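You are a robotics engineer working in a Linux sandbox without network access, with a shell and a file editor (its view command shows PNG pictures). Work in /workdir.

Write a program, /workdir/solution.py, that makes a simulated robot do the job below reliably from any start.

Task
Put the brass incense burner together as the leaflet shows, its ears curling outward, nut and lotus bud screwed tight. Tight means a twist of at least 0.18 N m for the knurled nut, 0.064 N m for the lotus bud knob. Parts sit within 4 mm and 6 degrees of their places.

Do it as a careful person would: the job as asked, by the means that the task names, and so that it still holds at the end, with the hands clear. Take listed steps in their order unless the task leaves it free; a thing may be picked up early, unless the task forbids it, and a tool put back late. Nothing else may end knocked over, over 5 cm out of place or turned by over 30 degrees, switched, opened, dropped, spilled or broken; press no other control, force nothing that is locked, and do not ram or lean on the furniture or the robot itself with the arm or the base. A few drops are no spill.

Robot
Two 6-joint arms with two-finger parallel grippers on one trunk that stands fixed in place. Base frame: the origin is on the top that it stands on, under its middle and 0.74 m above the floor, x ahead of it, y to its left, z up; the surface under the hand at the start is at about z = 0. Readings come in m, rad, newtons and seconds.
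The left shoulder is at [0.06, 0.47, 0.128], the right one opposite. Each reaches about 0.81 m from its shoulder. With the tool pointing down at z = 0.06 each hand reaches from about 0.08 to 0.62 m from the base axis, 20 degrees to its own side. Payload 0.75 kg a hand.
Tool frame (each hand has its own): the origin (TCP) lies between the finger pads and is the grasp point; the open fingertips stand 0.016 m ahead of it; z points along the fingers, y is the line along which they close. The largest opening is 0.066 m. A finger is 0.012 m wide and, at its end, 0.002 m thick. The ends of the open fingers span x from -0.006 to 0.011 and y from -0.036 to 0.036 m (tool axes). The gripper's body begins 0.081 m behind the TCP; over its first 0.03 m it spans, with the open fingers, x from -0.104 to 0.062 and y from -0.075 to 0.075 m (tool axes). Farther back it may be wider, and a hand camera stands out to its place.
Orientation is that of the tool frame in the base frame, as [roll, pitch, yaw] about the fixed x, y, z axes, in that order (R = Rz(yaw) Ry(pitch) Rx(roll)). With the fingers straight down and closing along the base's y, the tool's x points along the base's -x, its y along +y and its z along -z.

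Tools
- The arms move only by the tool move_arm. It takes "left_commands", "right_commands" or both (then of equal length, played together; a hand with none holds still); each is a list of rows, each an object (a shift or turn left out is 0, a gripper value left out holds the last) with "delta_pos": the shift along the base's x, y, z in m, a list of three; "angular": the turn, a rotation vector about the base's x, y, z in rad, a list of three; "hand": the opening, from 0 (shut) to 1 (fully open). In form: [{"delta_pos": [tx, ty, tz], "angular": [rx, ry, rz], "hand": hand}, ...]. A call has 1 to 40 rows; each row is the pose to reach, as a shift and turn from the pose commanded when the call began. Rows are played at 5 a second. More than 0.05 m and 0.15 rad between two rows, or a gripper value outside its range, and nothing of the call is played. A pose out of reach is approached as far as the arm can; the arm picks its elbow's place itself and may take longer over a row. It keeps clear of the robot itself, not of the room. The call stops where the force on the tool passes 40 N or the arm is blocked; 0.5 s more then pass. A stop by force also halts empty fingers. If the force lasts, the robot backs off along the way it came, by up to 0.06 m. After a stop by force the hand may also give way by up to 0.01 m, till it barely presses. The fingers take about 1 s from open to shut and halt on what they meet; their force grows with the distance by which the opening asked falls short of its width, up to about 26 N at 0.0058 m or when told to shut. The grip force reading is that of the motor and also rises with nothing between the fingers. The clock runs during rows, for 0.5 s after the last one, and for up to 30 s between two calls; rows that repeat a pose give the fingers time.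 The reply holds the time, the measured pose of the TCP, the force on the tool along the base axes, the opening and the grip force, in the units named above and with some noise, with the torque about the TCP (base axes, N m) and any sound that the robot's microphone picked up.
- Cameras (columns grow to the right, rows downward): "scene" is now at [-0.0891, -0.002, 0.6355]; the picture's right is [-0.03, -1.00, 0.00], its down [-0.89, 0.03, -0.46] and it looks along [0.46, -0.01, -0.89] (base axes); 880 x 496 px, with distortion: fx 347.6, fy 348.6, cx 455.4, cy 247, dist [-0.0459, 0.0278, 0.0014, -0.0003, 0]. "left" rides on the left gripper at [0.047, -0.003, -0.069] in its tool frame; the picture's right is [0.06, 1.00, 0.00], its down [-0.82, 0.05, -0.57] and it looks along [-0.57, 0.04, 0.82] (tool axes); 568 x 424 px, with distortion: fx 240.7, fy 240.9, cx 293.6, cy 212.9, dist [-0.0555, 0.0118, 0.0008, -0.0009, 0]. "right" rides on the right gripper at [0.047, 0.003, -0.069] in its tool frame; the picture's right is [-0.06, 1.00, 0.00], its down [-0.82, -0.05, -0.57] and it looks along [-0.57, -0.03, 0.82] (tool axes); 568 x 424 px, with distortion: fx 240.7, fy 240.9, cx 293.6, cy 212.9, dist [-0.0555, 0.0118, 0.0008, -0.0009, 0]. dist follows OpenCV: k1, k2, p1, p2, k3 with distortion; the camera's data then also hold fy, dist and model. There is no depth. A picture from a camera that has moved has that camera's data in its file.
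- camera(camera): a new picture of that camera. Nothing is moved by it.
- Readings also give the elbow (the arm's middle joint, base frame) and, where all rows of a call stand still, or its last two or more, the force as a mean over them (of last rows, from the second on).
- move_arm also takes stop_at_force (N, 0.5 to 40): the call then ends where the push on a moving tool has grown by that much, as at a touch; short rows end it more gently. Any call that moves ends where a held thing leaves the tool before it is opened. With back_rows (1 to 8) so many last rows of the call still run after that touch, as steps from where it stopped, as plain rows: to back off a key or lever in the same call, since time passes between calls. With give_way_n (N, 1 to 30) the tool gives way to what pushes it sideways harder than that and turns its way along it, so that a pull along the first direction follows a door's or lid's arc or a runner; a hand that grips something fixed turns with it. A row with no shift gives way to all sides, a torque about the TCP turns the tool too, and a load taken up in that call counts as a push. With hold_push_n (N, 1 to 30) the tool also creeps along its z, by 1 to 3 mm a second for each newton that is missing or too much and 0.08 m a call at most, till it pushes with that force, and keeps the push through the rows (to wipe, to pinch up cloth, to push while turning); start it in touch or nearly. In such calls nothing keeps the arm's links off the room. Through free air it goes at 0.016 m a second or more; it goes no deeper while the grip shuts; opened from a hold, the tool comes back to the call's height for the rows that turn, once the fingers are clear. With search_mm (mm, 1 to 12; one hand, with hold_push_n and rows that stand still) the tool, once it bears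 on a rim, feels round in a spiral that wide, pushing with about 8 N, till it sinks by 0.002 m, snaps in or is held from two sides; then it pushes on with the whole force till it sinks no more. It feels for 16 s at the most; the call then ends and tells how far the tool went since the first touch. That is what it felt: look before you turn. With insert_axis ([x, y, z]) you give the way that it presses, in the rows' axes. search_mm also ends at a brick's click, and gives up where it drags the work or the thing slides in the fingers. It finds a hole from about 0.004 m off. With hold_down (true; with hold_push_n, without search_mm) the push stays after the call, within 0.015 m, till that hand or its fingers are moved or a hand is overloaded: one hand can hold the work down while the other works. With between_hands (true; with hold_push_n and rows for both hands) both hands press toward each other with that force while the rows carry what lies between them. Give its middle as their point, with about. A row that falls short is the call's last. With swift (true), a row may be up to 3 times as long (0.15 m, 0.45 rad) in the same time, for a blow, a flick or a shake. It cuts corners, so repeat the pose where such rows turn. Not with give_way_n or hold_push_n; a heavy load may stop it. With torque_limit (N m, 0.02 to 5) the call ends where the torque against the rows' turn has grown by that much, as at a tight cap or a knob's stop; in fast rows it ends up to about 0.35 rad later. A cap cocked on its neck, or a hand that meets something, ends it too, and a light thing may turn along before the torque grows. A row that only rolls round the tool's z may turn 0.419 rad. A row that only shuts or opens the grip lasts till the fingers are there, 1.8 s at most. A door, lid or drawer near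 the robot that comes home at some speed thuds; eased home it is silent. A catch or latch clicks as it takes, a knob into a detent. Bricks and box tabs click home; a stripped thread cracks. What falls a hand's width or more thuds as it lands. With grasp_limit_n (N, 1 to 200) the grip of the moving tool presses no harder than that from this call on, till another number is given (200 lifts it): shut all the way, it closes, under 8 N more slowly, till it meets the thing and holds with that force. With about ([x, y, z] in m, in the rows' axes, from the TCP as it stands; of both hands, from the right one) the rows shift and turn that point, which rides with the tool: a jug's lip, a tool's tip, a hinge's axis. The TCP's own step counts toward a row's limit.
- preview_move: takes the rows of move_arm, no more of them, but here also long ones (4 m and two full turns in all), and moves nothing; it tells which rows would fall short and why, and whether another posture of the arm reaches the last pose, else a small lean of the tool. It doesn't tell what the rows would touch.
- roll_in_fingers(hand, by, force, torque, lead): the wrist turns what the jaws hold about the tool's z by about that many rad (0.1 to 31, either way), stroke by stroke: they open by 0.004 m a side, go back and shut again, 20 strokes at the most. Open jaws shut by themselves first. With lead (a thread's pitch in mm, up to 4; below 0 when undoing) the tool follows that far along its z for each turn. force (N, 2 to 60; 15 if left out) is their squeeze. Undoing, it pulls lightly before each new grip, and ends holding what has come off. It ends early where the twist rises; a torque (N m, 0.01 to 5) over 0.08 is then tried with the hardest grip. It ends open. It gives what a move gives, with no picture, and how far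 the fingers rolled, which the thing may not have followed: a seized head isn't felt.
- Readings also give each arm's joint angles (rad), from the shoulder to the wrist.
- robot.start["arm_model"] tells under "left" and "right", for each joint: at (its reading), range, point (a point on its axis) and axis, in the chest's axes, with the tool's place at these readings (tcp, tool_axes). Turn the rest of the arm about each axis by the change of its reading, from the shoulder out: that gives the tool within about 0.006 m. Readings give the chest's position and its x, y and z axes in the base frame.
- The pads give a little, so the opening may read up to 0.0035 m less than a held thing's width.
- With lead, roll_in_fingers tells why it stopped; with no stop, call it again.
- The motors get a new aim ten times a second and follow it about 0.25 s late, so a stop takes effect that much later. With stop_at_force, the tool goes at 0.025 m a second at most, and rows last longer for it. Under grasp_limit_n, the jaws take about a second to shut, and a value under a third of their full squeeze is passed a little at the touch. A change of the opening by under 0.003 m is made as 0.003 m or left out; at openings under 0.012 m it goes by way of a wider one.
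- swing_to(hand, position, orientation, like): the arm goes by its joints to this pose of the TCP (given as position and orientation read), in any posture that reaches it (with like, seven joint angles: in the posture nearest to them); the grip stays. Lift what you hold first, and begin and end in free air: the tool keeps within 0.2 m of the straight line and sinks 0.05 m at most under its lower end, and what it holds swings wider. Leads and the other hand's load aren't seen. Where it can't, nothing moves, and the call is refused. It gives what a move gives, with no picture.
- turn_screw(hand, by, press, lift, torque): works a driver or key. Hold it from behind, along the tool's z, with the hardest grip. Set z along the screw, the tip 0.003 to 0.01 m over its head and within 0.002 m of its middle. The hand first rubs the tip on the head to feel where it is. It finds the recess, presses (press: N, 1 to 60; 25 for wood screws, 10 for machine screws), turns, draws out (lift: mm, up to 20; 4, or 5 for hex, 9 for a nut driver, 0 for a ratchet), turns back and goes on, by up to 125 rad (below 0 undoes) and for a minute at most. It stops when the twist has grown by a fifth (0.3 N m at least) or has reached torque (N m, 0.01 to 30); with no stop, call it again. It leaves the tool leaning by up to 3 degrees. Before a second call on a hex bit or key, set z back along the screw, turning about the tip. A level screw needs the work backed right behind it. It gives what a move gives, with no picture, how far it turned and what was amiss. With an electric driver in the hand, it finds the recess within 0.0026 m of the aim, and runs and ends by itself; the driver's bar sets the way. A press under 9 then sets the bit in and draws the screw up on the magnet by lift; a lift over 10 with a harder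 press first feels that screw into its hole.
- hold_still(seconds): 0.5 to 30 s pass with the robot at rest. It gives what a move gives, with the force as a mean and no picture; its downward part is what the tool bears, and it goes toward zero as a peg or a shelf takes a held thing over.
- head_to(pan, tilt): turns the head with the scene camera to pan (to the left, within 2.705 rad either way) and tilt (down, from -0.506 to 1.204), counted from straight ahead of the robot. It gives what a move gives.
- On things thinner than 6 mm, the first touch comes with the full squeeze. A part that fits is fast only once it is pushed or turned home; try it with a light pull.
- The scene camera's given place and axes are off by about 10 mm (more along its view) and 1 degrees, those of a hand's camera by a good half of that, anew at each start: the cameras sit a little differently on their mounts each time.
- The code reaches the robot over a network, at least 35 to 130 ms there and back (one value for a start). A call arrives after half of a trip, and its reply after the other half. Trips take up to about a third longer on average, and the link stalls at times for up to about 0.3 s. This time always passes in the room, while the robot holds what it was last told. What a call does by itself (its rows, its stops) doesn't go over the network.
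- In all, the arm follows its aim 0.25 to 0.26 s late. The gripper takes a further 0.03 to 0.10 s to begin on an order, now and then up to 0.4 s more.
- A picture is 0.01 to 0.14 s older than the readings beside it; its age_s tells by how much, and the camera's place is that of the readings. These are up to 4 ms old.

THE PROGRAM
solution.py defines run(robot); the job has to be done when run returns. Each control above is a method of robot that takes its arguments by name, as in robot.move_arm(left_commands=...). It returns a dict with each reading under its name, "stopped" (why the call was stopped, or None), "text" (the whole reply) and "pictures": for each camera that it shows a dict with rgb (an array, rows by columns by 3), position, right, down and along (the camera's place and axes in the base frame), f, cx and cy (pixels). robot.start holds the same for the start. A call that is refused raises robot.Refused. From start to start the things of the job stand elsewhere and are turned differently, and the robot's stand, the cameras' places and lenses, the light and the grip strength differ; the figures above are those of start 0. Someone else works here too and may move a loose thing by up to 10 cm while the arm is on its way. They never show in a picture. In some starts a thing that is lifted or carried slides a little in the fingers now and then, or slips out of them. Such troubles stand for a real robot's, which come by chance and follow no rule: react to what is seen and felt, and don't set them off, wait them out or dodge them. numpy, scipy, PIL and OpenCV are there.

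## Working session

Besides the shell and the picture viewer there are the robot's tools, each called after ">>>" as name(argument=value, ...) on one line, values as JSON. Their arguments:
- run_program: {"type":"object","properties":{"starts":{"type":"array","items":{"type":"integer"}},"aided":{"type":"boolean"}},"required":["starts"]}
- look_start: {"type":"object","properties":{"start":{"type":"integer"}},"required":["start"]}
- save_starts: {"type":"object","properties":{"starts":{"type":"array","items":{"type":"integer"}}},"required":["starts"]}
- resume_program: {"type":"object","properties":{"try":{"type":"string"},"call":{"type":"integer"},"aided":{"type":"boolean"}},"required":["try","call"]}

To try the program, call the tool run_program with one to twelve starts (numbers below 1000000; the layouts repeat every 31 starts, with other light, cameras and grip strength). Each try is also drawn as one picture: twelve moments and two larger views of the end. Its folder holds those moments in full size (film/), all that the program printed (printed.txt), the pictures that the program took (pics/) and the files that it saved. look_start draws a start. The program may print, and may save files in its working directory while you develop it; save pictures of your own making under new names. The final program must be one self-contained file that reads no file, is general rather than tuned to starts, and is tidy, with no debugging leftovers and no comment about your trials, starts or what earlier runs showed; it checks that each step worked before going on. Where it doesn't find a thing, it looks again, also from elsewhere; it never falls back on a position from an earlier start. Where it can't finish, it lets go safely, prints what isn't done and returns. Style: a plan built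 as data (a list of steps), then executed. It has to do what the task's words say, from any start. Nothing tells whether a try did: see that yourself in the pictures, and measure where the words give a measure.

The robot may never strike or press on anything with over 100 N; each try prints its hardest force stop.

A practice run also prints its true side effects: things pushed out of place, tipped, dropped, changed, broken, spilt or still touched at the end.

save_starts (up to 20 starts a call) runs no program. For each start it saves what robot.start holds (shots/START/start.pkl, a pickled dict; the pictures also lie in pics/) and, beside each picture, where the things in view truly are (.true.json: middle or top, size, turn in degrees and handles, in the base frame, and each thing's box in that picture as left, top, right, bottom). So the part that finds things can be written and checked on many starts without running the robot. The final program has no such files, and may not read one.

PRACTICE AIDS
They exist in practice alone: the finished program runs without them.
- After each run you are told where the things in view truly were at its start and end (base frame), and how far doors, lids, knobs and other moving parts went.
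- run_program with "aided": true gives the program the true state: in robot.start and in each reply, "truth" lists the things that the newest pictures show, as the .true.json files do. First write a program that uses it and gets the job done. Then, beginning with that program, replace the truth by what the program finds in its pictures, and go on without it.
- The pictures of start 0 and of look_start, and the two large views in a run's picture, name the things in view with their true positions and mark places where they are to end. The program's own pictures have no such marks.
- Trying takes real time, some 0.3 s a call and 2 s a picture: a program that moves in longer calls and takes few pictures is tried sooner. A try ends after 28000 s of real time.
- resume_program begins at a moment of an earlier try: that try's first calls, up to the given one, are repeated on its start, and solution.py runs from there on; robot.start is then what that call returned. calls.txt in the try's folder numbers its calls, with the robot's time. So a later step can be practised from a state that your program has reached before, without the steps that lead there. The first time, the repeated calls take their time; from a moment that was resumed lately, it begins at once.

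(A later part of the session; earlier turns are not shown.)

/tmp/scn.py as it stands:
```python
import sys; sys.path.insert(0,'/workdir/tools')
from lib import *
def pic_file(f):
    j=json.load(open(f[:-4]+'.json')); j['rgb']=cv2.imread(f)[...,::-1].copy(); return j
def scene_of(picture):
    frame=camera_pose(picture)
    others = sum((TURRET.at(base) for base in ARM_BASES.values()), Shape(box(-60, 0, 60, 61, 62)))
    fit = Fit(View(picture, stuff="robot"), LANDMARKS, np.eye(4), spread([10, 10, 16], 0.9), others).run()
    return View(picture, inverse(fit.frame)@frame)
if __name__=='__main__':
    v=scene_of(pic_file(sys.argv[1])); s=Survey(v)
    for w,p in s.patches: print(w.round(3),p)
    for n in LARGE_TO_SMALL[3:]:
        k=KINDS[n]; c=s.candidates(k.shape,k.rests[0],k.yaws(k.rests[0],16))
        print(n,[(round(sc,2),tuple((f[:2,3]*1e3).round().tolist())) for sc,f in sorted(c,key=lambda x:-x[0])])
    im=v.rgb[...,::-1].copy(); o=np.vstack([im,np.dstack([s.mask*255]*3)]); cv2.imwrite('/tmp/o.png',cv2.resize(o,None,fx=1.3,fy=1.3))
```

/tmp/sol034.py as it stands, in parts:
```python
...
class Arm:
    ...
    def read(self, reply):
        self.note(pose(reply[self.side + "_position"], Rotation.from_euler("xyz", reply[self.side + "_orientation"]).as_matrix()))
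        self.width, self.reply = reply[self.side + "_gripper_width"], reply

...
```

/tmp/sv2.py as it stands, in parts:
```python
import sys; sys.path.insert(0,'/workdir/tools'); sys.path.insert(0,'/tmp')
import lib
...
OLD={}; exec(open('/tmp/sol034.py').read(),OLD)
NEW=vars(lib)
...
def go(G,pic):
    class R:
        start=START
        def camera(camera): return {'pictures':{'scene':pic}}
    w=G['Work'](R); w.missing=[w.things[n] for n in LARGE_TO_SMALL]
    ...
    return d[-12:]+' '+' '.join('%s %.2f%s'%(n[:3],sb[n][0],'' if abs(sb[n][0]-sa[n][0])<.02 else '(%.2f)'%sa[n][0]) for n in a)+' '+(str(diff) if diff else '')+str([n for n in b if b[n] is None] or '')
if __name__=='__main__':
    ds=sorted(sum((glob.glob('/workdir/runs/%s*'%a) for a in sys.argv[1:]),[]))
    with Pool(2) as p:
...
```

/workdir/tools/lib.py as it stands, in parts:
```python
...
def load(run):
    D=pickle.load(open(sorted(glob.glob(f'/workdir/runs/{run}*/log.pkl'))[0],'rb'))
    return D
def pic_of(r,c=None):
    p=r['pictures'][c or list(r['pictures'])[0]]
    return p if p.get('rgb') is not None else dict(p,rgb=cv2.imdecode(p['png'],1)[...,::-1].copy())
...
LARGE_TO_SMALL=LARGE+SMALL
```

```bash
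cd /workdir; cat > /tmp/sv5.py <<'E'
import sys; sys.path.insert(0,'/workdir/tools'); sys.path.insert(0,'/tmp')
import importlib.util
exec(open('/tmp/sv2.py').read().split("def job")[0])
def job(d):
    D=pickle.load(open(d+'/log.pkl','rb'))
    rs=[r for n,k,r in D['log'][1:] if n=='camera' and 'scene' in r['pictures']]
    if not rs or 'truth' not in rs[0]: return None
    pic=pic_of(rs[0]); T={o['name'].split()[-1].replace('knob','bud'):np.array(o['centre'][:2]) for o in rs[0]['truth']}
    return [[np.linalg.norm(p[n]-T[n])*1e3 if p[n] is not None and n in T else np.nan for n in LARGE_TO_SMALL] for p in (go(OLD,pic)[0],go(NEW,pic)[0])]
if __name__=='__main__':
    ds=[d for d in sorted(sum((glob.glob('/workdir/runs/%s*'%a) for a in sys.argv[1:]),[])) if glob.glob(d+'/log.pkl')]
    with Pool(2) as p: E=np.array([e for e in p.map(job,ds) if e])
    print(len(E),LARGE_TO_SMALL); print('mean\n',np.nanmean(E,0)); print('max\n',np.nanmax(E,0)); print(np.isnan(E).sum(0))
E
time timeout 560 python /tmp/sv5.py 026 027 029 031 033
```

```text
41 ('foot', 'bowl', 'stand', 'neck', 'lid', 'cup', 'stem', 'nut', 'bud')
mean
 [[1.71 1.48 1.94 1.74 1.56 1.79 1.6  2.16 3.27]
 [1.57 1.63 1.78 1.81 1.72 1.76 1.78 2.15 2.59]]
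max
 [[ 3.29  3.18  3.79  3.87  3.31  4.13  3.2   4.09 11.78]
 [ 3.76  3.63  3.39  4.68  3.24  4.13  3.23  5.03 11.46]]
[[0 0 0 0 0 0 0 0 0]
 [0 0 0 0 0 0 0 0 0]]
real	1m41.154s
user	2m54.123s
sys	0m5.252s
```

```bash
cd /workdir; cat src/[a-y]_*.py > solution.py; python -m py_compile solution.py && echo ok; diff /tmp/sol034.py solution.py; timeout 300 python tools/plansim.py "[5]" 2>&1 | tail -3
```

```text
ok
606,607c606,607
<         pale = (g > view.cloth[1]) & (r > 1.22 * g * view.cloth[0] / view.cloth[1]) & (view.warmth < 0.16) & (view.open > 0)
<         pale |= (r > 245) & (view.open > 0)
---
>         grey = (r > 1.22 * g * view.cloth[0] / view.cloth[1]) & (view.warmth < 0.16)
>         pale = (grey & (g > view.cloth[1]) | (r > 245)) & (view.open > 0)
613c613,615
<         things = ((view.warmth > 0.16) & (r > 0.3 * view.cloth[0]) | pale) & ~grown(paper, 3) & (view.open > 0)
---
>         metal = (view.warmth > 0.16) & (r > 0.3 * view.cloth[0])
>         shaded_ash = grey & (g > 0.75 * view.cloth[1]) & grown(metal, 6)
>         things = (metal | shaded_ash | pale) & ~grown(paper, 3) & (view.open > 0)
1345c1347,1348
< LARGE_TO_SMALL = ("foot", "bowl", "stand", "neck", "lid", "cup", "stem", "nut", "bud")
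---
> LARGE, SMALL = ("foot", "bowl", "stand", "neck", "lid", "cup", "stem"), ("nut", "bud")
> LOOK_ALIKES = (("nut", "bud"), ("cup", "stem"))
1346a1350
> FAIR_MATCH, SURE_MATCH = 0.6, 0.8
1356c1360
<         self.things = {name: Thing(self.belief, name) for name in (*LARGE_TO_SMALL, "first ear", "second ear")}
---
>         self.things = {name: Thing(self.belief, name) for name in (*LARGE, *SMALL, "first ear", "second ear")}
1360d1363
<         self.look_alikes = [self.things["nut"], self.things["bud"]]
1539,1540c1542,1543
<         alike = [other for other in self.look_alikes if other.parent is None] if thing in self.look_alikes else [thing]
<         for other in alike:
---
>         alike = [self.things[name] for pair in LOOK_ALIKES if thing.name in pair for name in pair]
>         for other in [other for other in alike if other.parent is None] or [thing]:
1646c1649,1650
<             self.missing = [thing for thing in self.missing if not (self.pick_out(survey, thing) or self.look_in_hollows(thing))]
---
>             unsure = [thing for thing in self.missing if thing.name in SMALL or not self.pick_out(survey, thing, SURE_MATCH)]
>             self.missing = [thing for thing in unsure if not (self.pick_out(survey, thing, FAIR_MATCH) or self.look_in_hollows(thing))]
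1652c1656,1657
<     def pick_out(self, survey, thing):
---
>     def pick_out(self, survey, thing, least):
>         """Gives a thing the patch that its silhouette matches best, if that is well enough."""
1664c1669
<         if score < 0.6:
---
>         if score < least:
1717c1722
<         self.missing = [self.things[name] for name in LARGE_TO_SMALL]
---
>         self.missing = [self.things[name] for name in LARGE + SMALL]
1724c1729
<         large = [self.things[name] for name in LARGE_TO_SMALL[:-2]]
---
>         large = [self.things[name] for name in LARGE]
1794c1799
<         if thing in self.look_alikes:
---
>         if thing.name in SMALL:
1896c1901
<         return arm.width < arm.load.grip.width - max(0.25 * arm.load.grip.width, 1.5 * MM)
---
>         return arm.width < 0.5 * arm.load.grip.width
5 stem:r-15(0) bowl:l+0(8) nut:r+0(11),r-39,r+0 ear:l+30(5),W79/220 ear:l+0(10),W86/250 neck:r+0(0) cup:r+0(0) lid:l+30(1) bud:l+45(14),r+50,r+0 29s
```

>>> run_program(starts=[191,192,193,194,195,196,197,198,199,200,201,202])

```text
start 191: the program ran to its end; ended at 1025 s after 655 calls; force stops 0; side effects: none; picture: runs/035_start191/film.png
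truly, at the start (base frame, m): burner foot middle [0.275, -0.044, 0.04], turned -86.0 degrees; burner stem middle [0.113, 0.011, 0.018], turned 49.0 degrees; burner bowl middle [0.298, 0.142, 0.028], turned -90.0 degrees; burner ear middle [0.133, 0.236, 0.05], turned -52.0 degrees; burner ear middle [0.086, 0.299, 0.05], turned 128.0 degrees; burner neck middle [0.276, -0.31, 0.014], turned 128.0 degrees; copper ash cup middle [0.289, -0.477, 0.018], turned -119.0 degrees; burner lid middle [0.444, 0.199, 0.037], turned 14.0 degrees; knurled nut middle [0.112, -0.107, 0.013], turned 153.0 degrees; lotus bud knob middle [0.461, -0.025, 0.013], turned 100.0 degrees; leaflet middle [0.647, -0.02, 0.133], turned -91.0 degrees; ear stand middle [0.11, 0.267, 0.014], turned -52.0 degrees
truly, at the end (base frame, m): burner foot middle [0.232, -0.041, 0.04], turned -95.0 degrees; burner bowl middle [0.232, -0.041, 0.088], turned -136.0 degrees; burner ear middle [0.171, -0.1, 0.122], turned -136.0 degrees; burner ear middle [0.292, 0.016, 0.122], turned 44.0 degrees; burner neck middle [0.232, -0.043, 0.123], turned 146.0 degrees; burner lid middle [0.233, -0.043, 0.156], turned 71.0 degrees; lotus bud knob middle [0.233, -0.043, 0.203], turned 114.0 degrees; ear stand middle [0.11, 0.265, 0.014], turned -52.0 degrees
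The burner is put together, with nut and bud tight.

start 192: the program ran to its end; ended at 972 s after 570 calls; force stops 1, the hardest at 40 N; side effects: none; picture: runs/035_start192/film.png
truly, at the start (base frame, m): burner foot middle [0.184, -0.092, 0.04], turned -97.0 degrees; burner stem middle [0.319, -0.001, 0.018], turned -53.0 degrees; burner bowl middle [0.156, 0.183, 0.028], turned 1.0 degrees; burner ear middle [0.345, 0.338, 0.05], turned -57.0 degrees; burner ear middle [0.304, 0.405, 0.05], turned 123.0 degrees; burner neck middle [0.453, -0.315, 0.014], turned -162.0 degrees; copper ash cup middle [0.253, -0.248, 0.018], turned 34.0 degrees; burner lid middle [0.328, 0.152, 0.037], turned -44.0 degrees; knurled nut middle [0.288, -0.354, 0.013], turned -115.0 degrees; lotus bud knob middle [0.45, -0.118, 0.013], turned 58.0 degrees; leaflet middle [0.623, 0.002, 0.133], turned -99.0 degrees; ear stand middle [0.324, 0.372, 0.014], turned -57.0 degrees
truly, at the end (base frame, m): burner foot middle [0.187, -0.07, 0.04], turned -99.0 degrees; burner stem middle [0.187, -0.069, 0.042], turned -46.0 degrees; burner bowl middle [0.188, -0.07, 0.088], turned -103.0 degrees; burner ear middle [0.207, 0.011, 0.122], turned 77.0 degrees; burner ear middle [0.168, -0.151, 0.122], turned -103.0 degrees; burner neck middle [0.187, -0.069, 0.123], turned -85.0 degrees; copper ash cup middle [0.217, -0.185, 0.018], turned 52.0 degrees; burner lid middle [0.328, 0.152, 0.037], turned -44.0 degrees; knurled nut middle [0.187, -0.07, 0.083], turned 101.0 degrees; lotus bud knob middle [0.45, -0.118, 0.013], turned 58.0 degrees; ear stand middle [0.327, 0.373, 0.014], turned -56.0 degrees
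Stopped: no way to bring the cup to its place. Not done: cup, lid, bud.

start 193: the program ran to its end; ended at 1092 s after 690 calls; force stops 0; side effects: none; picture: runs/035_start193/film.png
truly, at the start (base frame, m): burner foot middle [0.269, -0.076, 0.04], turned 8.0 degrees; burner stem middle [0.147, -0.098, 0.018], turned 164.0 degrees; burner bowl middle [0.134, 0.162, 0.028], turned 91.0 degrees; burner ear middle [0.225, 0.307, 0.05], turned -114.0 degrees; burner ear middle [0.258, 0.377, 0.05], turned 66.0 degrees; burner neck middle [0.374, -0.238, 0.014], turned -22.0 degrees; copper ash cup middle [0.416, -0.379, 0.018], turned -169.0 degrees; burner lid middle [0.296, 0.071, 0.037], turned 97.0 degrees; knurled nut middle [0.158, 0.007, 0.013], turned -107.0 degrees; lotus bud knob middle [0.453, 0.188, 0.013], turned -154.0 degrees; ear stand middle [0.242, 0.342, 0.014], turned -114.0 degrees; leaflet middle [0.611, 0.069, 0.133], turned -87.0 degrees
truly, at the end (base frame, m): burner foot middle [0.254, -0.059, 0.04], turned 6.0 degrees; burner bowl middle [0.254, -0.059, 0.088], turned 81.0 degrees; burner ear middle [0.267, 0.024, 0.122], turned 81.0 degrees; burner ear middle [0.24, -0.142, 0.122], turned -99.0 degrees; burner neck middle [0.253, -0.06, 0.123], turned 12.0 degrees; burner lid middle [0.252, -0.06, 0.156], turned 4.0 degrees; lotus bud knob middle [0.252, -0.06, 0.203], turned -130.0 degrees; ear stand middle [0.237, 0.351, 0.014], turned -113.0 degrees
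The burner is put together, with nut and bud tight.

start 194: the program ran to its end; ended at 1125 s after 729 calls; force stops 0; side effects: none; picture: runs/035_start194/film.png
truly, at the start (base frame, m): burner foot middle [0.411, -0.142, 0.04], turned -180.0 degrees; burner stem middle [0.298, -0.368, 0.018], turned -37.0 degrees; burner bowl middle [0.154, 0.056, 0.028], turned 169.0 degrees; burner ear middle [0.267, 0.193, 0.05], turned -52.0 degrees; burner ear middle [0.22, 0.255, 0.05], turned 128.0 degrees; burner neck middle [0.189, -0.182, 0.014], turned 175.0 degrees; copper ash cup middle [0.199, -0.306, 0.018], turned 170.0 degrees; burner lid middle [0.478, 0.238, 0.037], turned -113.0 degrees; knurled nut middle [0.032, -0.302, 0.013], turned 44.0 degrees; lotus bud knob middle [0.186, -0.068, 0.013], turned -34.0 degrees; ear stand middle [0.243, 0.224, 0.014], turned -52.0 degrees; leaflet middle [0.618, -0.175, 0.133], turned -85.0 degrees
truly, at the end (base frame, m): burner foot middle [0.307, 0.084, 0.04], turned 131.0 degrees; burner bowl middle [0.308, 0.084, 0.088], turned 178.0 degrees; burner ear middle [0.224, 0.087, 0.122], turned 178.0 degrees; burner ear middle [0.392, 0.08, 0.122], turned -2.0 degrees; burner neck middle [0.308, 0.083, 0.123], turned -125.0 degrees; burner lid middle [0.308, 0.081, 0.156], turned 124.0 degrees; lotus bud knob middle [0.308, 0.081, 0.203], turned -63.0 degrees; ear stand middle [0.242, 0.224, 0.014], turned -52.0 degrees; leaflet middle [0.618, -0.175, 0.133], turned -85.0 degrees
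The burner is put together, with nut and bud tight.

start 195: the program ran to its end; ended at 1276 s after 814 calls; force stops 0; side effects: none; picture: runs/035_start195/film.png
truly, at the start (base frame, m): burner foot middle [0.241, 0.045, 0.04], turned 177.0 degrees; burner stem middle [0.31, 0.177, 0.018], turned -132.0 degrees; burner bowl middle [0.191, -0.156, 0.028], turned -60.0 degrees; burner ear middle [0.165, -0.302, 0.05], turned 98.0 degrees; burner ear middle [0.174, -0.38, 0.05], turned -82.0 degrees; burner neck middle [0.103, 0.259, 0.014], turned 141.0 degrees; copper ash cup middle [0.389, 0.314, 0.018], turned -21.0 degrees; burner lid middle [-0.03, -0.21, 0.037], turned -160.0 degrees; knurled nut middle [0.38, 0.16, 0.013], turned -79.0 degrees; lotus bud knob middle [0.049, 0.138, 0.013], turned 112.0 degrees; ear stand middle [0.17, -0.341, 0.014], turned 98.0 degrees
truly, at the end (base frame, m): burner foot middle [0.303, -0.072, 0.04], turned 163.0 degrees; burner stem middle [0.303, -0.071, 0.042], turned -160.0 degrees; burner bowl middle [0.303, -0.072, 0.088], turned -53.0 degrees; burner ear middle [0.253, -0.005, 0.122], turned 127.0 degrees; burner ear middle [0.353, -0.139, 0.122], turned -53.0 degrees; burner neck middle [0.304, -0.071, 0.123], turned -71.0 degrees; burner lid middle [0.306, -0.071, 0.156], turned 76.0 degrees; lotus bud knob middle [0.306, -0.071, 0.203], turned -5.0 degrees; ear stand middle [0.169, -0.339, 0.014], turned 98.0 degrees
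The burner is put together, with nut and bud tight.

start 196: the program ran to its end; ended at 953 s after 597 calls; force stops 0; side effects: none; picture: runs/035_start196/film.png
truly, at the start (base frame, m): burner foot middle [0.237, -0.05, 0.04], turned -116.0 degrees; burner stem middle [0.005, -0.299, 0.018], turned 158.0 degrees; burner bowl middle [0.171, 0.216, 0.028], turned -34.0 degrees; burner ear middle [0.245, 0.391, 0.05], turned -98.0 degrees; burner ear middle [0.257, 0.468, 0.05], turned 82.0 degrees; burner neck middle [0.37, -0.263, 0.014], turned -90.0 degrees; copper ash cup middle [0.291, -0.374, 0.018], turned 156.0 degrees; burner lid middle [0.331, 0.226, 0.037], turned -71.0 degrees; knurled nut middle [0.081, -0.062, 0.013], turned 143.0 degrees; lotus bud knob middle [0.171, -0.262, 0.013], turned -1.0 degrees; leaflet middle [0.564, -0.022, 0.133], turned -94.0 degrees; ear stand middle [0.251, 0.43, 0.014], turned -98.0 degrees
truly, at the end (base frame, m): burner foot middle [0.237, -0.051, 0.04], turned -117.0 degrees; burner bowl middle [0.237, -0.051, 0.088], turned -107.0 degrees; burner ear middle [0.262, 0.029, 0.122], turned 73.0 degrees; burner ear middle [0.212, -0.132, 0.122], turned -107.0 degrees; burner neck middle [0.238, -0.051, 0.123], turned 165.0 degrees; burner lid middle [0.238, -0.049, 0.156], turned 171.0 degrees; lotus bud knob middle [0.238, -0.049, 0.203], turned -72.0 degrees; ear stand middle [0.251, 0.43, 0.014], turned -98.0 degrees
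The burner is put together, with nut and bud tight.

start 197: the program ran to its end; ended at 968 s after 636 calls; force stops 0; side effects: none; picture: runs/035_start197/film.png
truly, at the start (base frame, m): burner foot middle [0.384, -0.054, 0.04], turned -63.0 degrees; burner stem middle [0.295, -0.219, 0.018], turned -127.0 degrees; burner bowl middle [0.44, 0.287, 0.028], turned 134.0 degrees; burner ear middle [0.14, 0.166, 0.05], turned -112.0 degrees; burner ear middle [0.17, 0.238, 0.05], turned 68.0 degrees; burner neck middle [0.373, -0.344, 0.014], turned -14.0 degrees; copper ash cup middle [0.188, -0.005, 0.018], turned 60.0 degrees; burner lid middle [0.337, 0.096, 0.037], turned 174.0 degrees; knurled nut middle [0.196, -0.228, 0.013], turned 75.0 degrees; lotus bud knob middle [0.204, -0.321, 0.013], turned -90.0 degrees; ear stand middle [0.155, 0.202, 0.014], turned -112.0 degrees; leaflet middle [0.638, -0.086, 0.133], turned -94.0 degrees
truly, at the end (base frame, m): burner foot middle [0.292, -0.059, 0.04], turned -70.0 degrees; burner bowl middle [0.292, -0.059, 0.088], turned 95.0 degrees; burner ear middle [0.299, -0.143, 0.122], turned -85.0 degrees; burner ear middle [0.285, 0.024, 0.122], turned 95.0 degrees; burner neck middle [0.292, -0.06, 0.123], turned 26.0 degrees; burner lid middle [0.294, -0.06, 0.156], turned 84.0 degrees; lotus bud knob middle [0.294, -0.06, 0.203], turned 67.0 degrees; ear stand middle [0.155, 0.2, 0.014], turned -112.0 degrees
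The burner is put together, with nut and bud tight.

start 198: the program ran to its end; ended at 1121 s after 733 calls; force stops 0; side effects: none; picture: runs/035_start198/film.png
truly, at the start (base frame, m): burner foot middle [0.194, 0.054, 0.04], turned 133.0 degrees; burner stem middle [0.341, 0.379, 0.018], turned -17.0 degrees; burner bowl middle [0.175, -0.168, 0.028], turned -106.0 degrees; burner ear middle [0.184, -0.323, 0.05], turned 119.0 degrees; burner ear middle [0.221, -0.392, 0.05], turned -61.0 degrees; burner neck middle [0.006, 0.268, 0.014], turned -161.0 degrees; copper ash cup middle [0.156, 0.316, 0.018], turned 105.0 degrees; burner lid middle [-0.048, -0.138, 0.037], turned -86.0 degrees; knurled nut middle [0.228, 0.355, 0.013], turned 8.0 degrees; lotus bud knob middle [0.181, 0.2, 0.013], turned 6.0 degrees; ear stand middle [0.203, -0.358, 0.014], turned 119.0 degrees
truly, at the end (base frame, m): burner foot middle [0.19, 0.056, 0.04], turned 128.0 degrees; burner bowl middle [0.189, 0.056, 0.088], turned -59.0 degrees; burner ear middle [0.147, 0.128, 0.122], turned 121.0 degrees; burner ear middle [0.232, -0.016, 0.122], turned -59.0 degrees; burner neck middle [0.19, 0.055, 0.123], turned -126.0 degrees; burner lid middle [0.189, 0.053, 0.156], turned -165.0 degrees; lotus bud knob middle [0.189, 0.053, 0.203], turned 178.0 degrees; ear stand middle [0.197, -0.357, 0.014], turned 120.0 degrees
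The burner is put together, with nut and bud tight.

start 199: the program ran to its end; ended at 1147 s after 716 calls; force stops 0; side effects: none; picture: runs/035_start199/film.png
truly, at the start (base frame, m): burner foot middle [0.281, -0.042, 0.04], turned -86.0 degrees; burner stem middle [0.222, -0.199, 0.018], turned -9.0 degrees; burner bowl middle [0.073, 0.171, 0.028], turned -117.0 degrees; burner ear middle [0.258, 0.198, 0.05], turned -80.0 degrees; burner ear middle [0.246, 0.275, 0.05], turned 100.0 degrees; burner neck middle [0.279, -0.347, 0.014], turned -105.0 degrees; copper ash cup middle [0.122, -0.03, 0.018], turned -130.0 degrees; burner lid middle [0.392, 0.203, 0.037], turned -42.0 degrees; knurled nut middle [0.299, -0.195, 0.013], turned 104.0 degrees; lotus bud knob middle [0.279, 0.126, 0.013], turned -74.0 degrees; leaflet middle [0.567, -0.135, 0.133], turned -76.0 degrees; ear stand middle [0.252, 0.237, 0.014], turned -80.0 degrees
truly, at the end (base frame, m): burner foot middle [0.281, -0.042, 0.04], turned -87.0 degrees; burner bowl middle [0.282, -0.043, 0.088], turned -44.0 degrees; burner ear middle [0.222, 0.016, 0.122], turned 136.0 degrees; burner ear middle [0.342, -0.101, 0.122], turned -44.0 degrees; burner neck middle [0.281, -0.043, 0.123], turned -60.0 degrees; burner lid middle [0.282, -0.042, 0.156], turned -48.0 degrees; lotus bud knob middle [0.282, -0.042, 0.203], turned 48.0 degrees; ear stand middle [0.252, 0.238, 0.014], turned -80.0 degrees; leaflet middle [0.567, -0.135, 0.133], turned -76.0 degrees
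The burner is put together, with nut and bud tight.

start 200: the program ran to its end; ended at 606 s after 379 calls; force stops 0; side effects: none; picture: runs/035_start200/film.png
truly, at the start (base frame, m): burner foot middle [0.128, 0.046, 0.04], turned 93.0 degrees; burner stem middle [0.248, 0.135, 0.018], turned -80.0 degrees; burner bowl middle [0.237, -0.143, 0.028], turned -117.0 degrees; burner ear middle [0.304, -0.375, 0.05], turned 74.0 degrees; burner ear middle [0.282, -0.45, 0.05], turned -106.0 degrees; burner neck middle [0.036, 0.225, 0.014], turned -75.0 degrees; copper ash cup middle [0.209, 0.403, 0.018], turned 73.0 degrees; burner lid middle [-0.068, -0.227, 0.037], turned 62.0 degrees; knurled nut middle [0.079, 0.335, 0.013], turned 170.0 degrees; lotus bud knob middle [0.249, 0.047, 0.013], turned -95.0 degrees
truly, at the end (base frame, m): burner foot middle [0.155, -0.018, 0.04], turned 94.0 degrees; burner bowl middle [0.156, -0.017, 0.088], turned -73.0 degrees; burner ear middle [0.304, -0.375, 0.05], turned 74.0 degrees; burner ear middle [0.282, -0.45, 0.05], turned -106.0 degrees; burner neck middle [0.036, 0.225, 0.014], turned -75.0 degrees; copper ash cup middle [0.209, 0.403, 0.018], turned 73.0 degrees; burner lid middle [-0.068, -0.227, 0.037], turned 62.0 degrees; knurled nut middle [0.172, 0.0, 0.08], turned -2.0 degrees; lotus bud knob middle [0.373, -0.125, 0.021], turned 90.0 degrees; ear stand middle [0.293, -0.413, 0.014], turned 74.0 degrees
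Stopped: no hand gets there to look. Not done: nut, first ear, second ear, neck, cup, lid, bud.

start 201: the program ran to its end; ended at 1063 s after 662 calls; force stops 0; side effects: none; picture: runs/035_start201/film.png
truly, at the start (base frame, m): burner foot middle [0.219, 0.116, 0.04], turned -155.0 degrees; burner stem middle [0.121, -0.246, 0.018], turned -176.0 degrees; burner bowl middle [0.475, 0.401, 0.028], turned -29.0 degrees; burner ear middle [0.321, 0.366, 0.05], turned -86.0 degrees; burner ear middle [0.317, 0.444, 0.05], turned 94.0 degrees; burner neck middle [0.286, -0.162, 0.014], turned -88.0 degrees; copper ash cup middle [0.217, -0.295, 0.018], turned -13.0 degrees; burner lid middle [0.406, 0.193, 0.037], turned 168.0 degrees; knurled nut middle [0.074, 0.033, 0.013], turned 98.0 degrees; lotus bud knob middle [0.451, -0.004, 0.013], turned -149.0 degrees; ear stand middle [0.319, 0.405, 0.014], turned -86.0 degrees; leaflet middle [0.618, -0.079, 0.133], turned -97.0 degrees
truly, at the end (base frame, m): burner foot middle [0.218, 0.116, 0.04], turned -156.0 degrees; burner bowl middle [0.218, 0.115, 0.088], turned -132.0 degrees; burner ear middle [0.274, 0.177, 0.122], turned 48.0 degrees; burner ear middle [0.161, 0.053, 0.122], turned -132.0 degrees; burner neck middle [0.219, 0.115, 0.123], turned -83.0 degrees; burner lid middle [0.22, 0.113, 0.156], turned -176.0 degrees; lotus bud knob middle [0.22, 0.113, 0.203], turned 27.0 degrees; ear stand middle [0.32, 0.404, 0.014], turned -87.0 degrees
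The burner is put together, with nut and bud tight.

start 202: the program ran to its end; ended at 996 s after 632 calls; force stops 0; side effects: none; picture: runs/035_start202/film.png
truly, at the start (base frame, m): burner foot middle [0.262, 0.074, 0.04], turned 178.0 degrees; burner stem middle [0.28, 0.224, 0.018], turned 87.0 degrees; burner bowl middle [0.316, -0.149, 0.028], turned 123.0 degrees; burner ear middle [0.279, -0.306, 0.05], turned 70.0 degrees; burner ear middle [0.251, -0.379, 0.05], turned -110.0 degrees; burner neck middle [0.028, 0.258, 0.014], turned -86.0 degrees; copper ash cup middle [0.197, 0.421, 0.018], turned 48.0 degrees; burner lid middle [0.117, -0.115, 0.037], turned 180.0 degrees; knurled nut middle [0.178, 0.31, 0.013], turned 175.0 degrees; lotus bud knob middle [0.205, 0.191, 0.013], turned 123.0 degrees; ear stand middle [0.265, -0.342, 0.014], turned 70.0 degrees
truly, at the end (base frame, m): burner foot middle [0.216, 0.025, 0.04], turned 178.0 degrees; burner bowl middle [0.216, 0.024, 0.088], turned 150.0 degrees; burner ear middle [0.143, 0.067, 0.122], turned 150.0 degrees; burner ear middle [0.288, -0.018, 0.122], turned -30.0 degrees; burner neck middle [0.215, 0.024, 0.123], turned -70.0 degrees; burner lid middle [0.214, 0.024, 0.156], turned -80.0 degrees; lotus bud knob middle [0.214, 0.024, 0.203], turned 117.0 degrees; ear stand middle [0.264, -0.343, 0.014], turned 69.0 degrees
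The burner is put together, with nut and bud tight.
```

```bash
cd /workdir; cp solution.py /tmp/sol035.py; cp solution.py tools/sol035.py; ls runs/035_start192/pics | grep png | tail -60 | tr '\n' ' '; echo; ls runs/035_start200/pics | grep png | tail -70 | tr '\n' ' '
```

```text
392_right.png 393_right.png 394_scene.png 397_left.png 399_left.png 401_left.png 403_left.png 407_left.png 408_left.png 410_left.png 416_left.png 417_right.png 422_left.png 423_right.png 430_left.png 431_right.png 436_right.png 440_scene.png 443_right.png 445_right.png 447_right.png 449_right.png 452_right.png 454_right.png 457_right.png 462_right.png 473_right.png 474_scene.png 476_right.png 478_right.png 480_right.png 482_right.png 485_right.png 496_scene.png 498_scene.png 501_scene.png 504_right.png 506_right.png 507_scene.png 509_scene.png 511_scene.png 514_scene.png 517_right.png 519_right.png 522_left.png 531_scene.png 533_scene.png 536_scene.png 539_left.png 541_left.png 543_left.png 544_scene.png 547_right.png 555_scene.png 563_scene.png 571_scene.png 579_scene.png 587_scene.png 595_scene.png 603_scene.png 
160_right.png 161_scene.png 164_left.png 167_left.png 169_left.png 171_left.png 173_left.png 176_left.png 179_left.png 189_left.png 190_scene.png 192_left.png 194_left.png 196_left.png 199_left.png 203_left.png 206_left.png 216_left.png 217_scene.png 219_left.png 221_left.png 223_left.png 225_left.png 228_left.png 240_scene.png 242_scene.png 245_scene.png 248_left.png 249_scene.png 251_scene.png 253_scene.png 256_scene.png 259_left.png 262_right.png 272_scene.png 274_scene.png 277_scene.png 280_right.png 282_right.png 285_left.png 289_right.png 292_left.png 293_scene.png 295_scene.png 297_scene.png 300_scene.png 303_left.png 306_right.png 316_scene.png 318_scene.png 321_scene.png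 324_right.png 326_right.png 329_left.png 333_right.png 336_left.png 339_right.png 348_scene.png 350_scene.png 353_scene.png 356_right.png 358_right.png 361_left.png 365_right.png 366_scene.png 374_scene.png 382_scene.png 390_scene.png 398_scene.png 406_scene.png 
```

View /workdir/runs/035_start192/film.png

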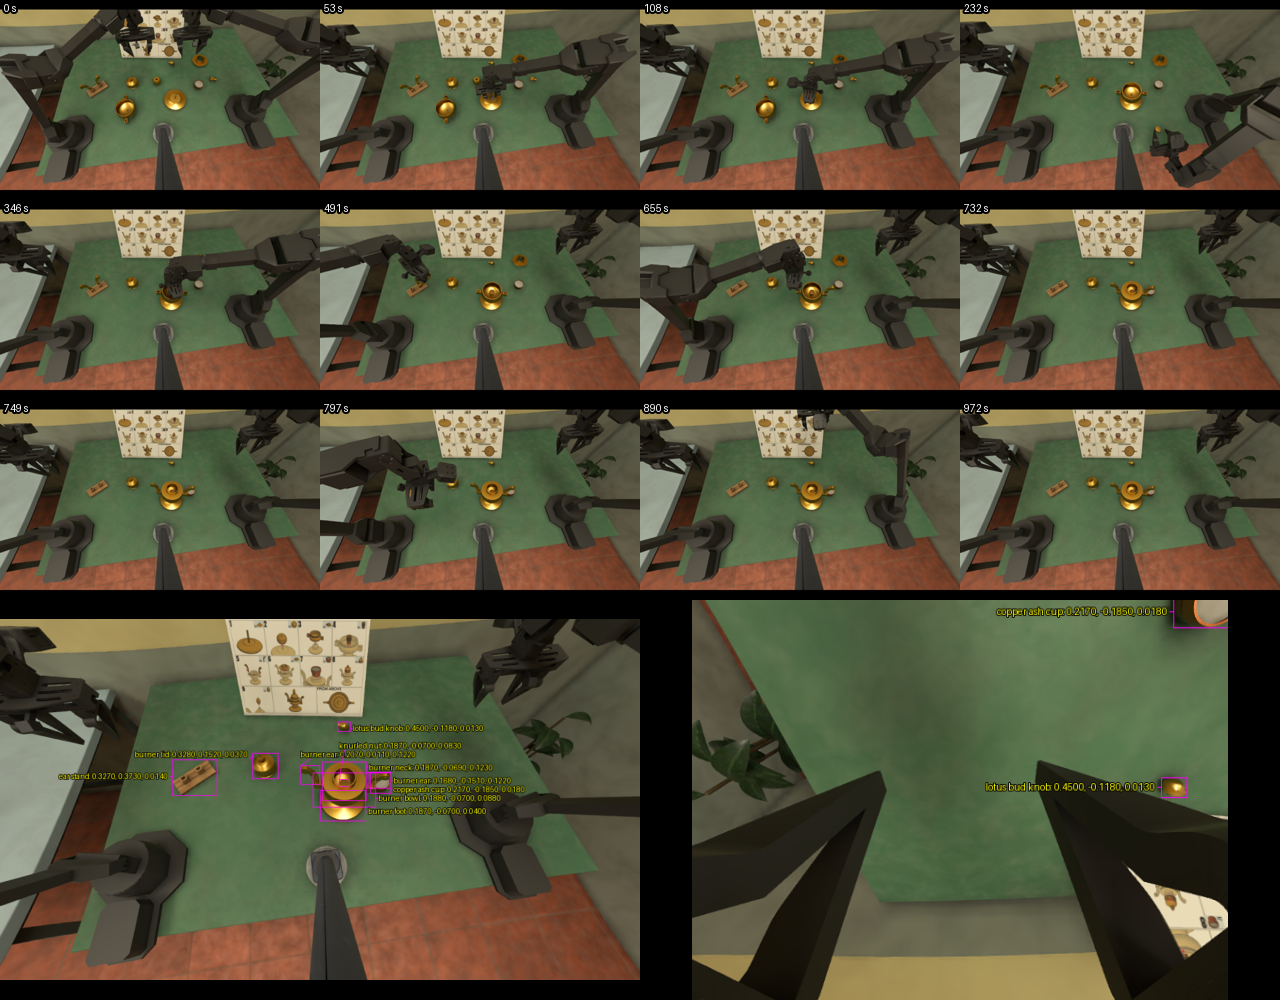

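View /workdir/runs/035_start200/film.png

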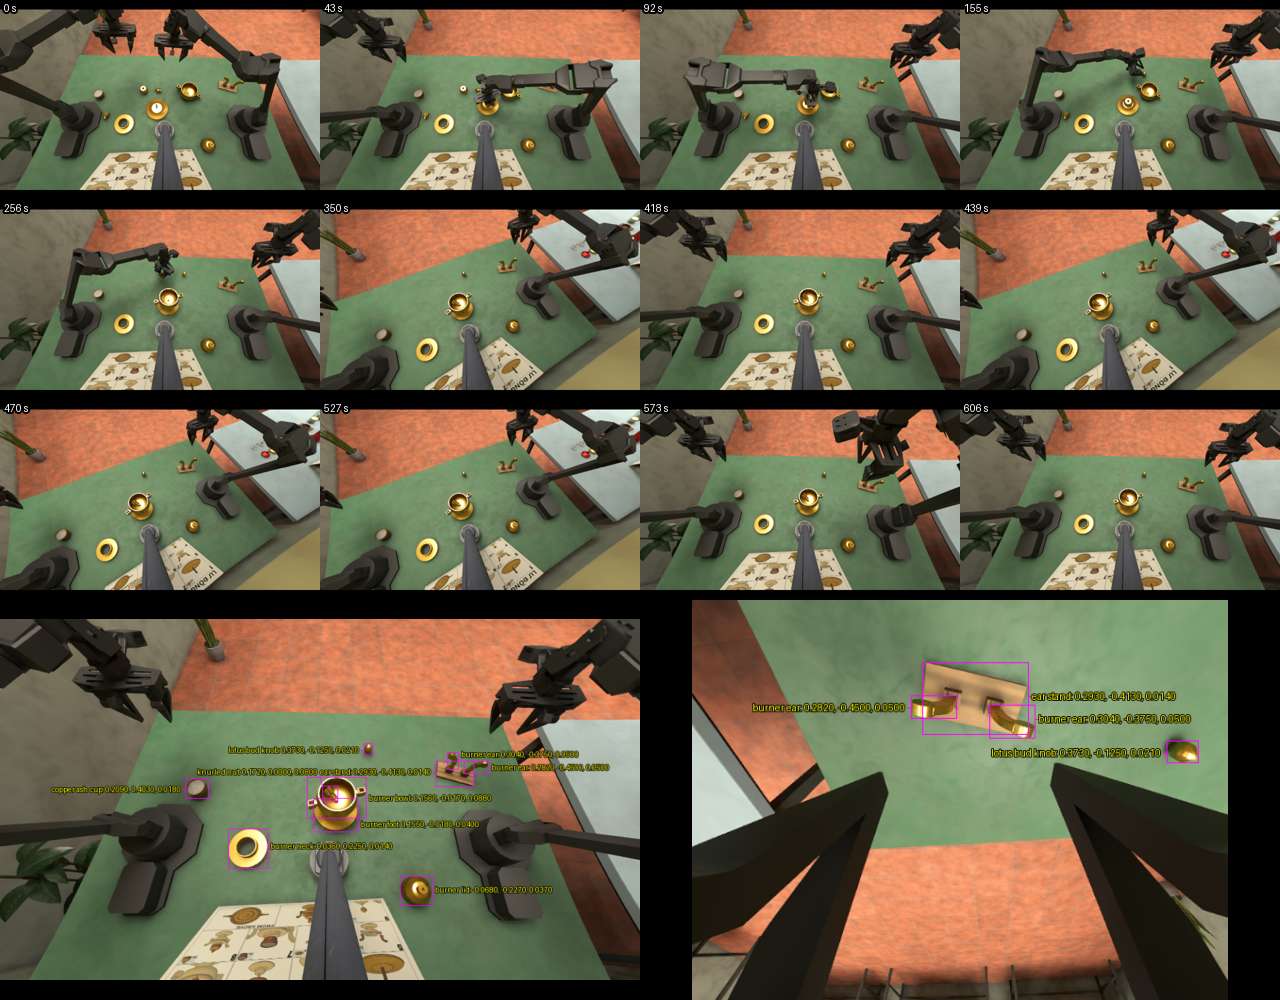

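```bash
cd /workdir; cmp solution.py tools/sol035.py && echo same; wc -l solution.py src/*.py; ls
```

```text
same
  2261 solution.py
    81 src/a_head.py
   137 src/b_shapes.py
    83 src/c_parts.py
   278 src/d_vision.py
   106 src/e_survey.py
    78 src/f_belief.py
   198 src/g_arm.py
   132 src/h_grips.py
   250 src/i_plan.py
   339 src/j_world.py
   536 src/k_work.py
    43 src/l_main.py
  4522 total
__pycache__
pics
runs
shots
solution.py
src
start0
tools
view
```

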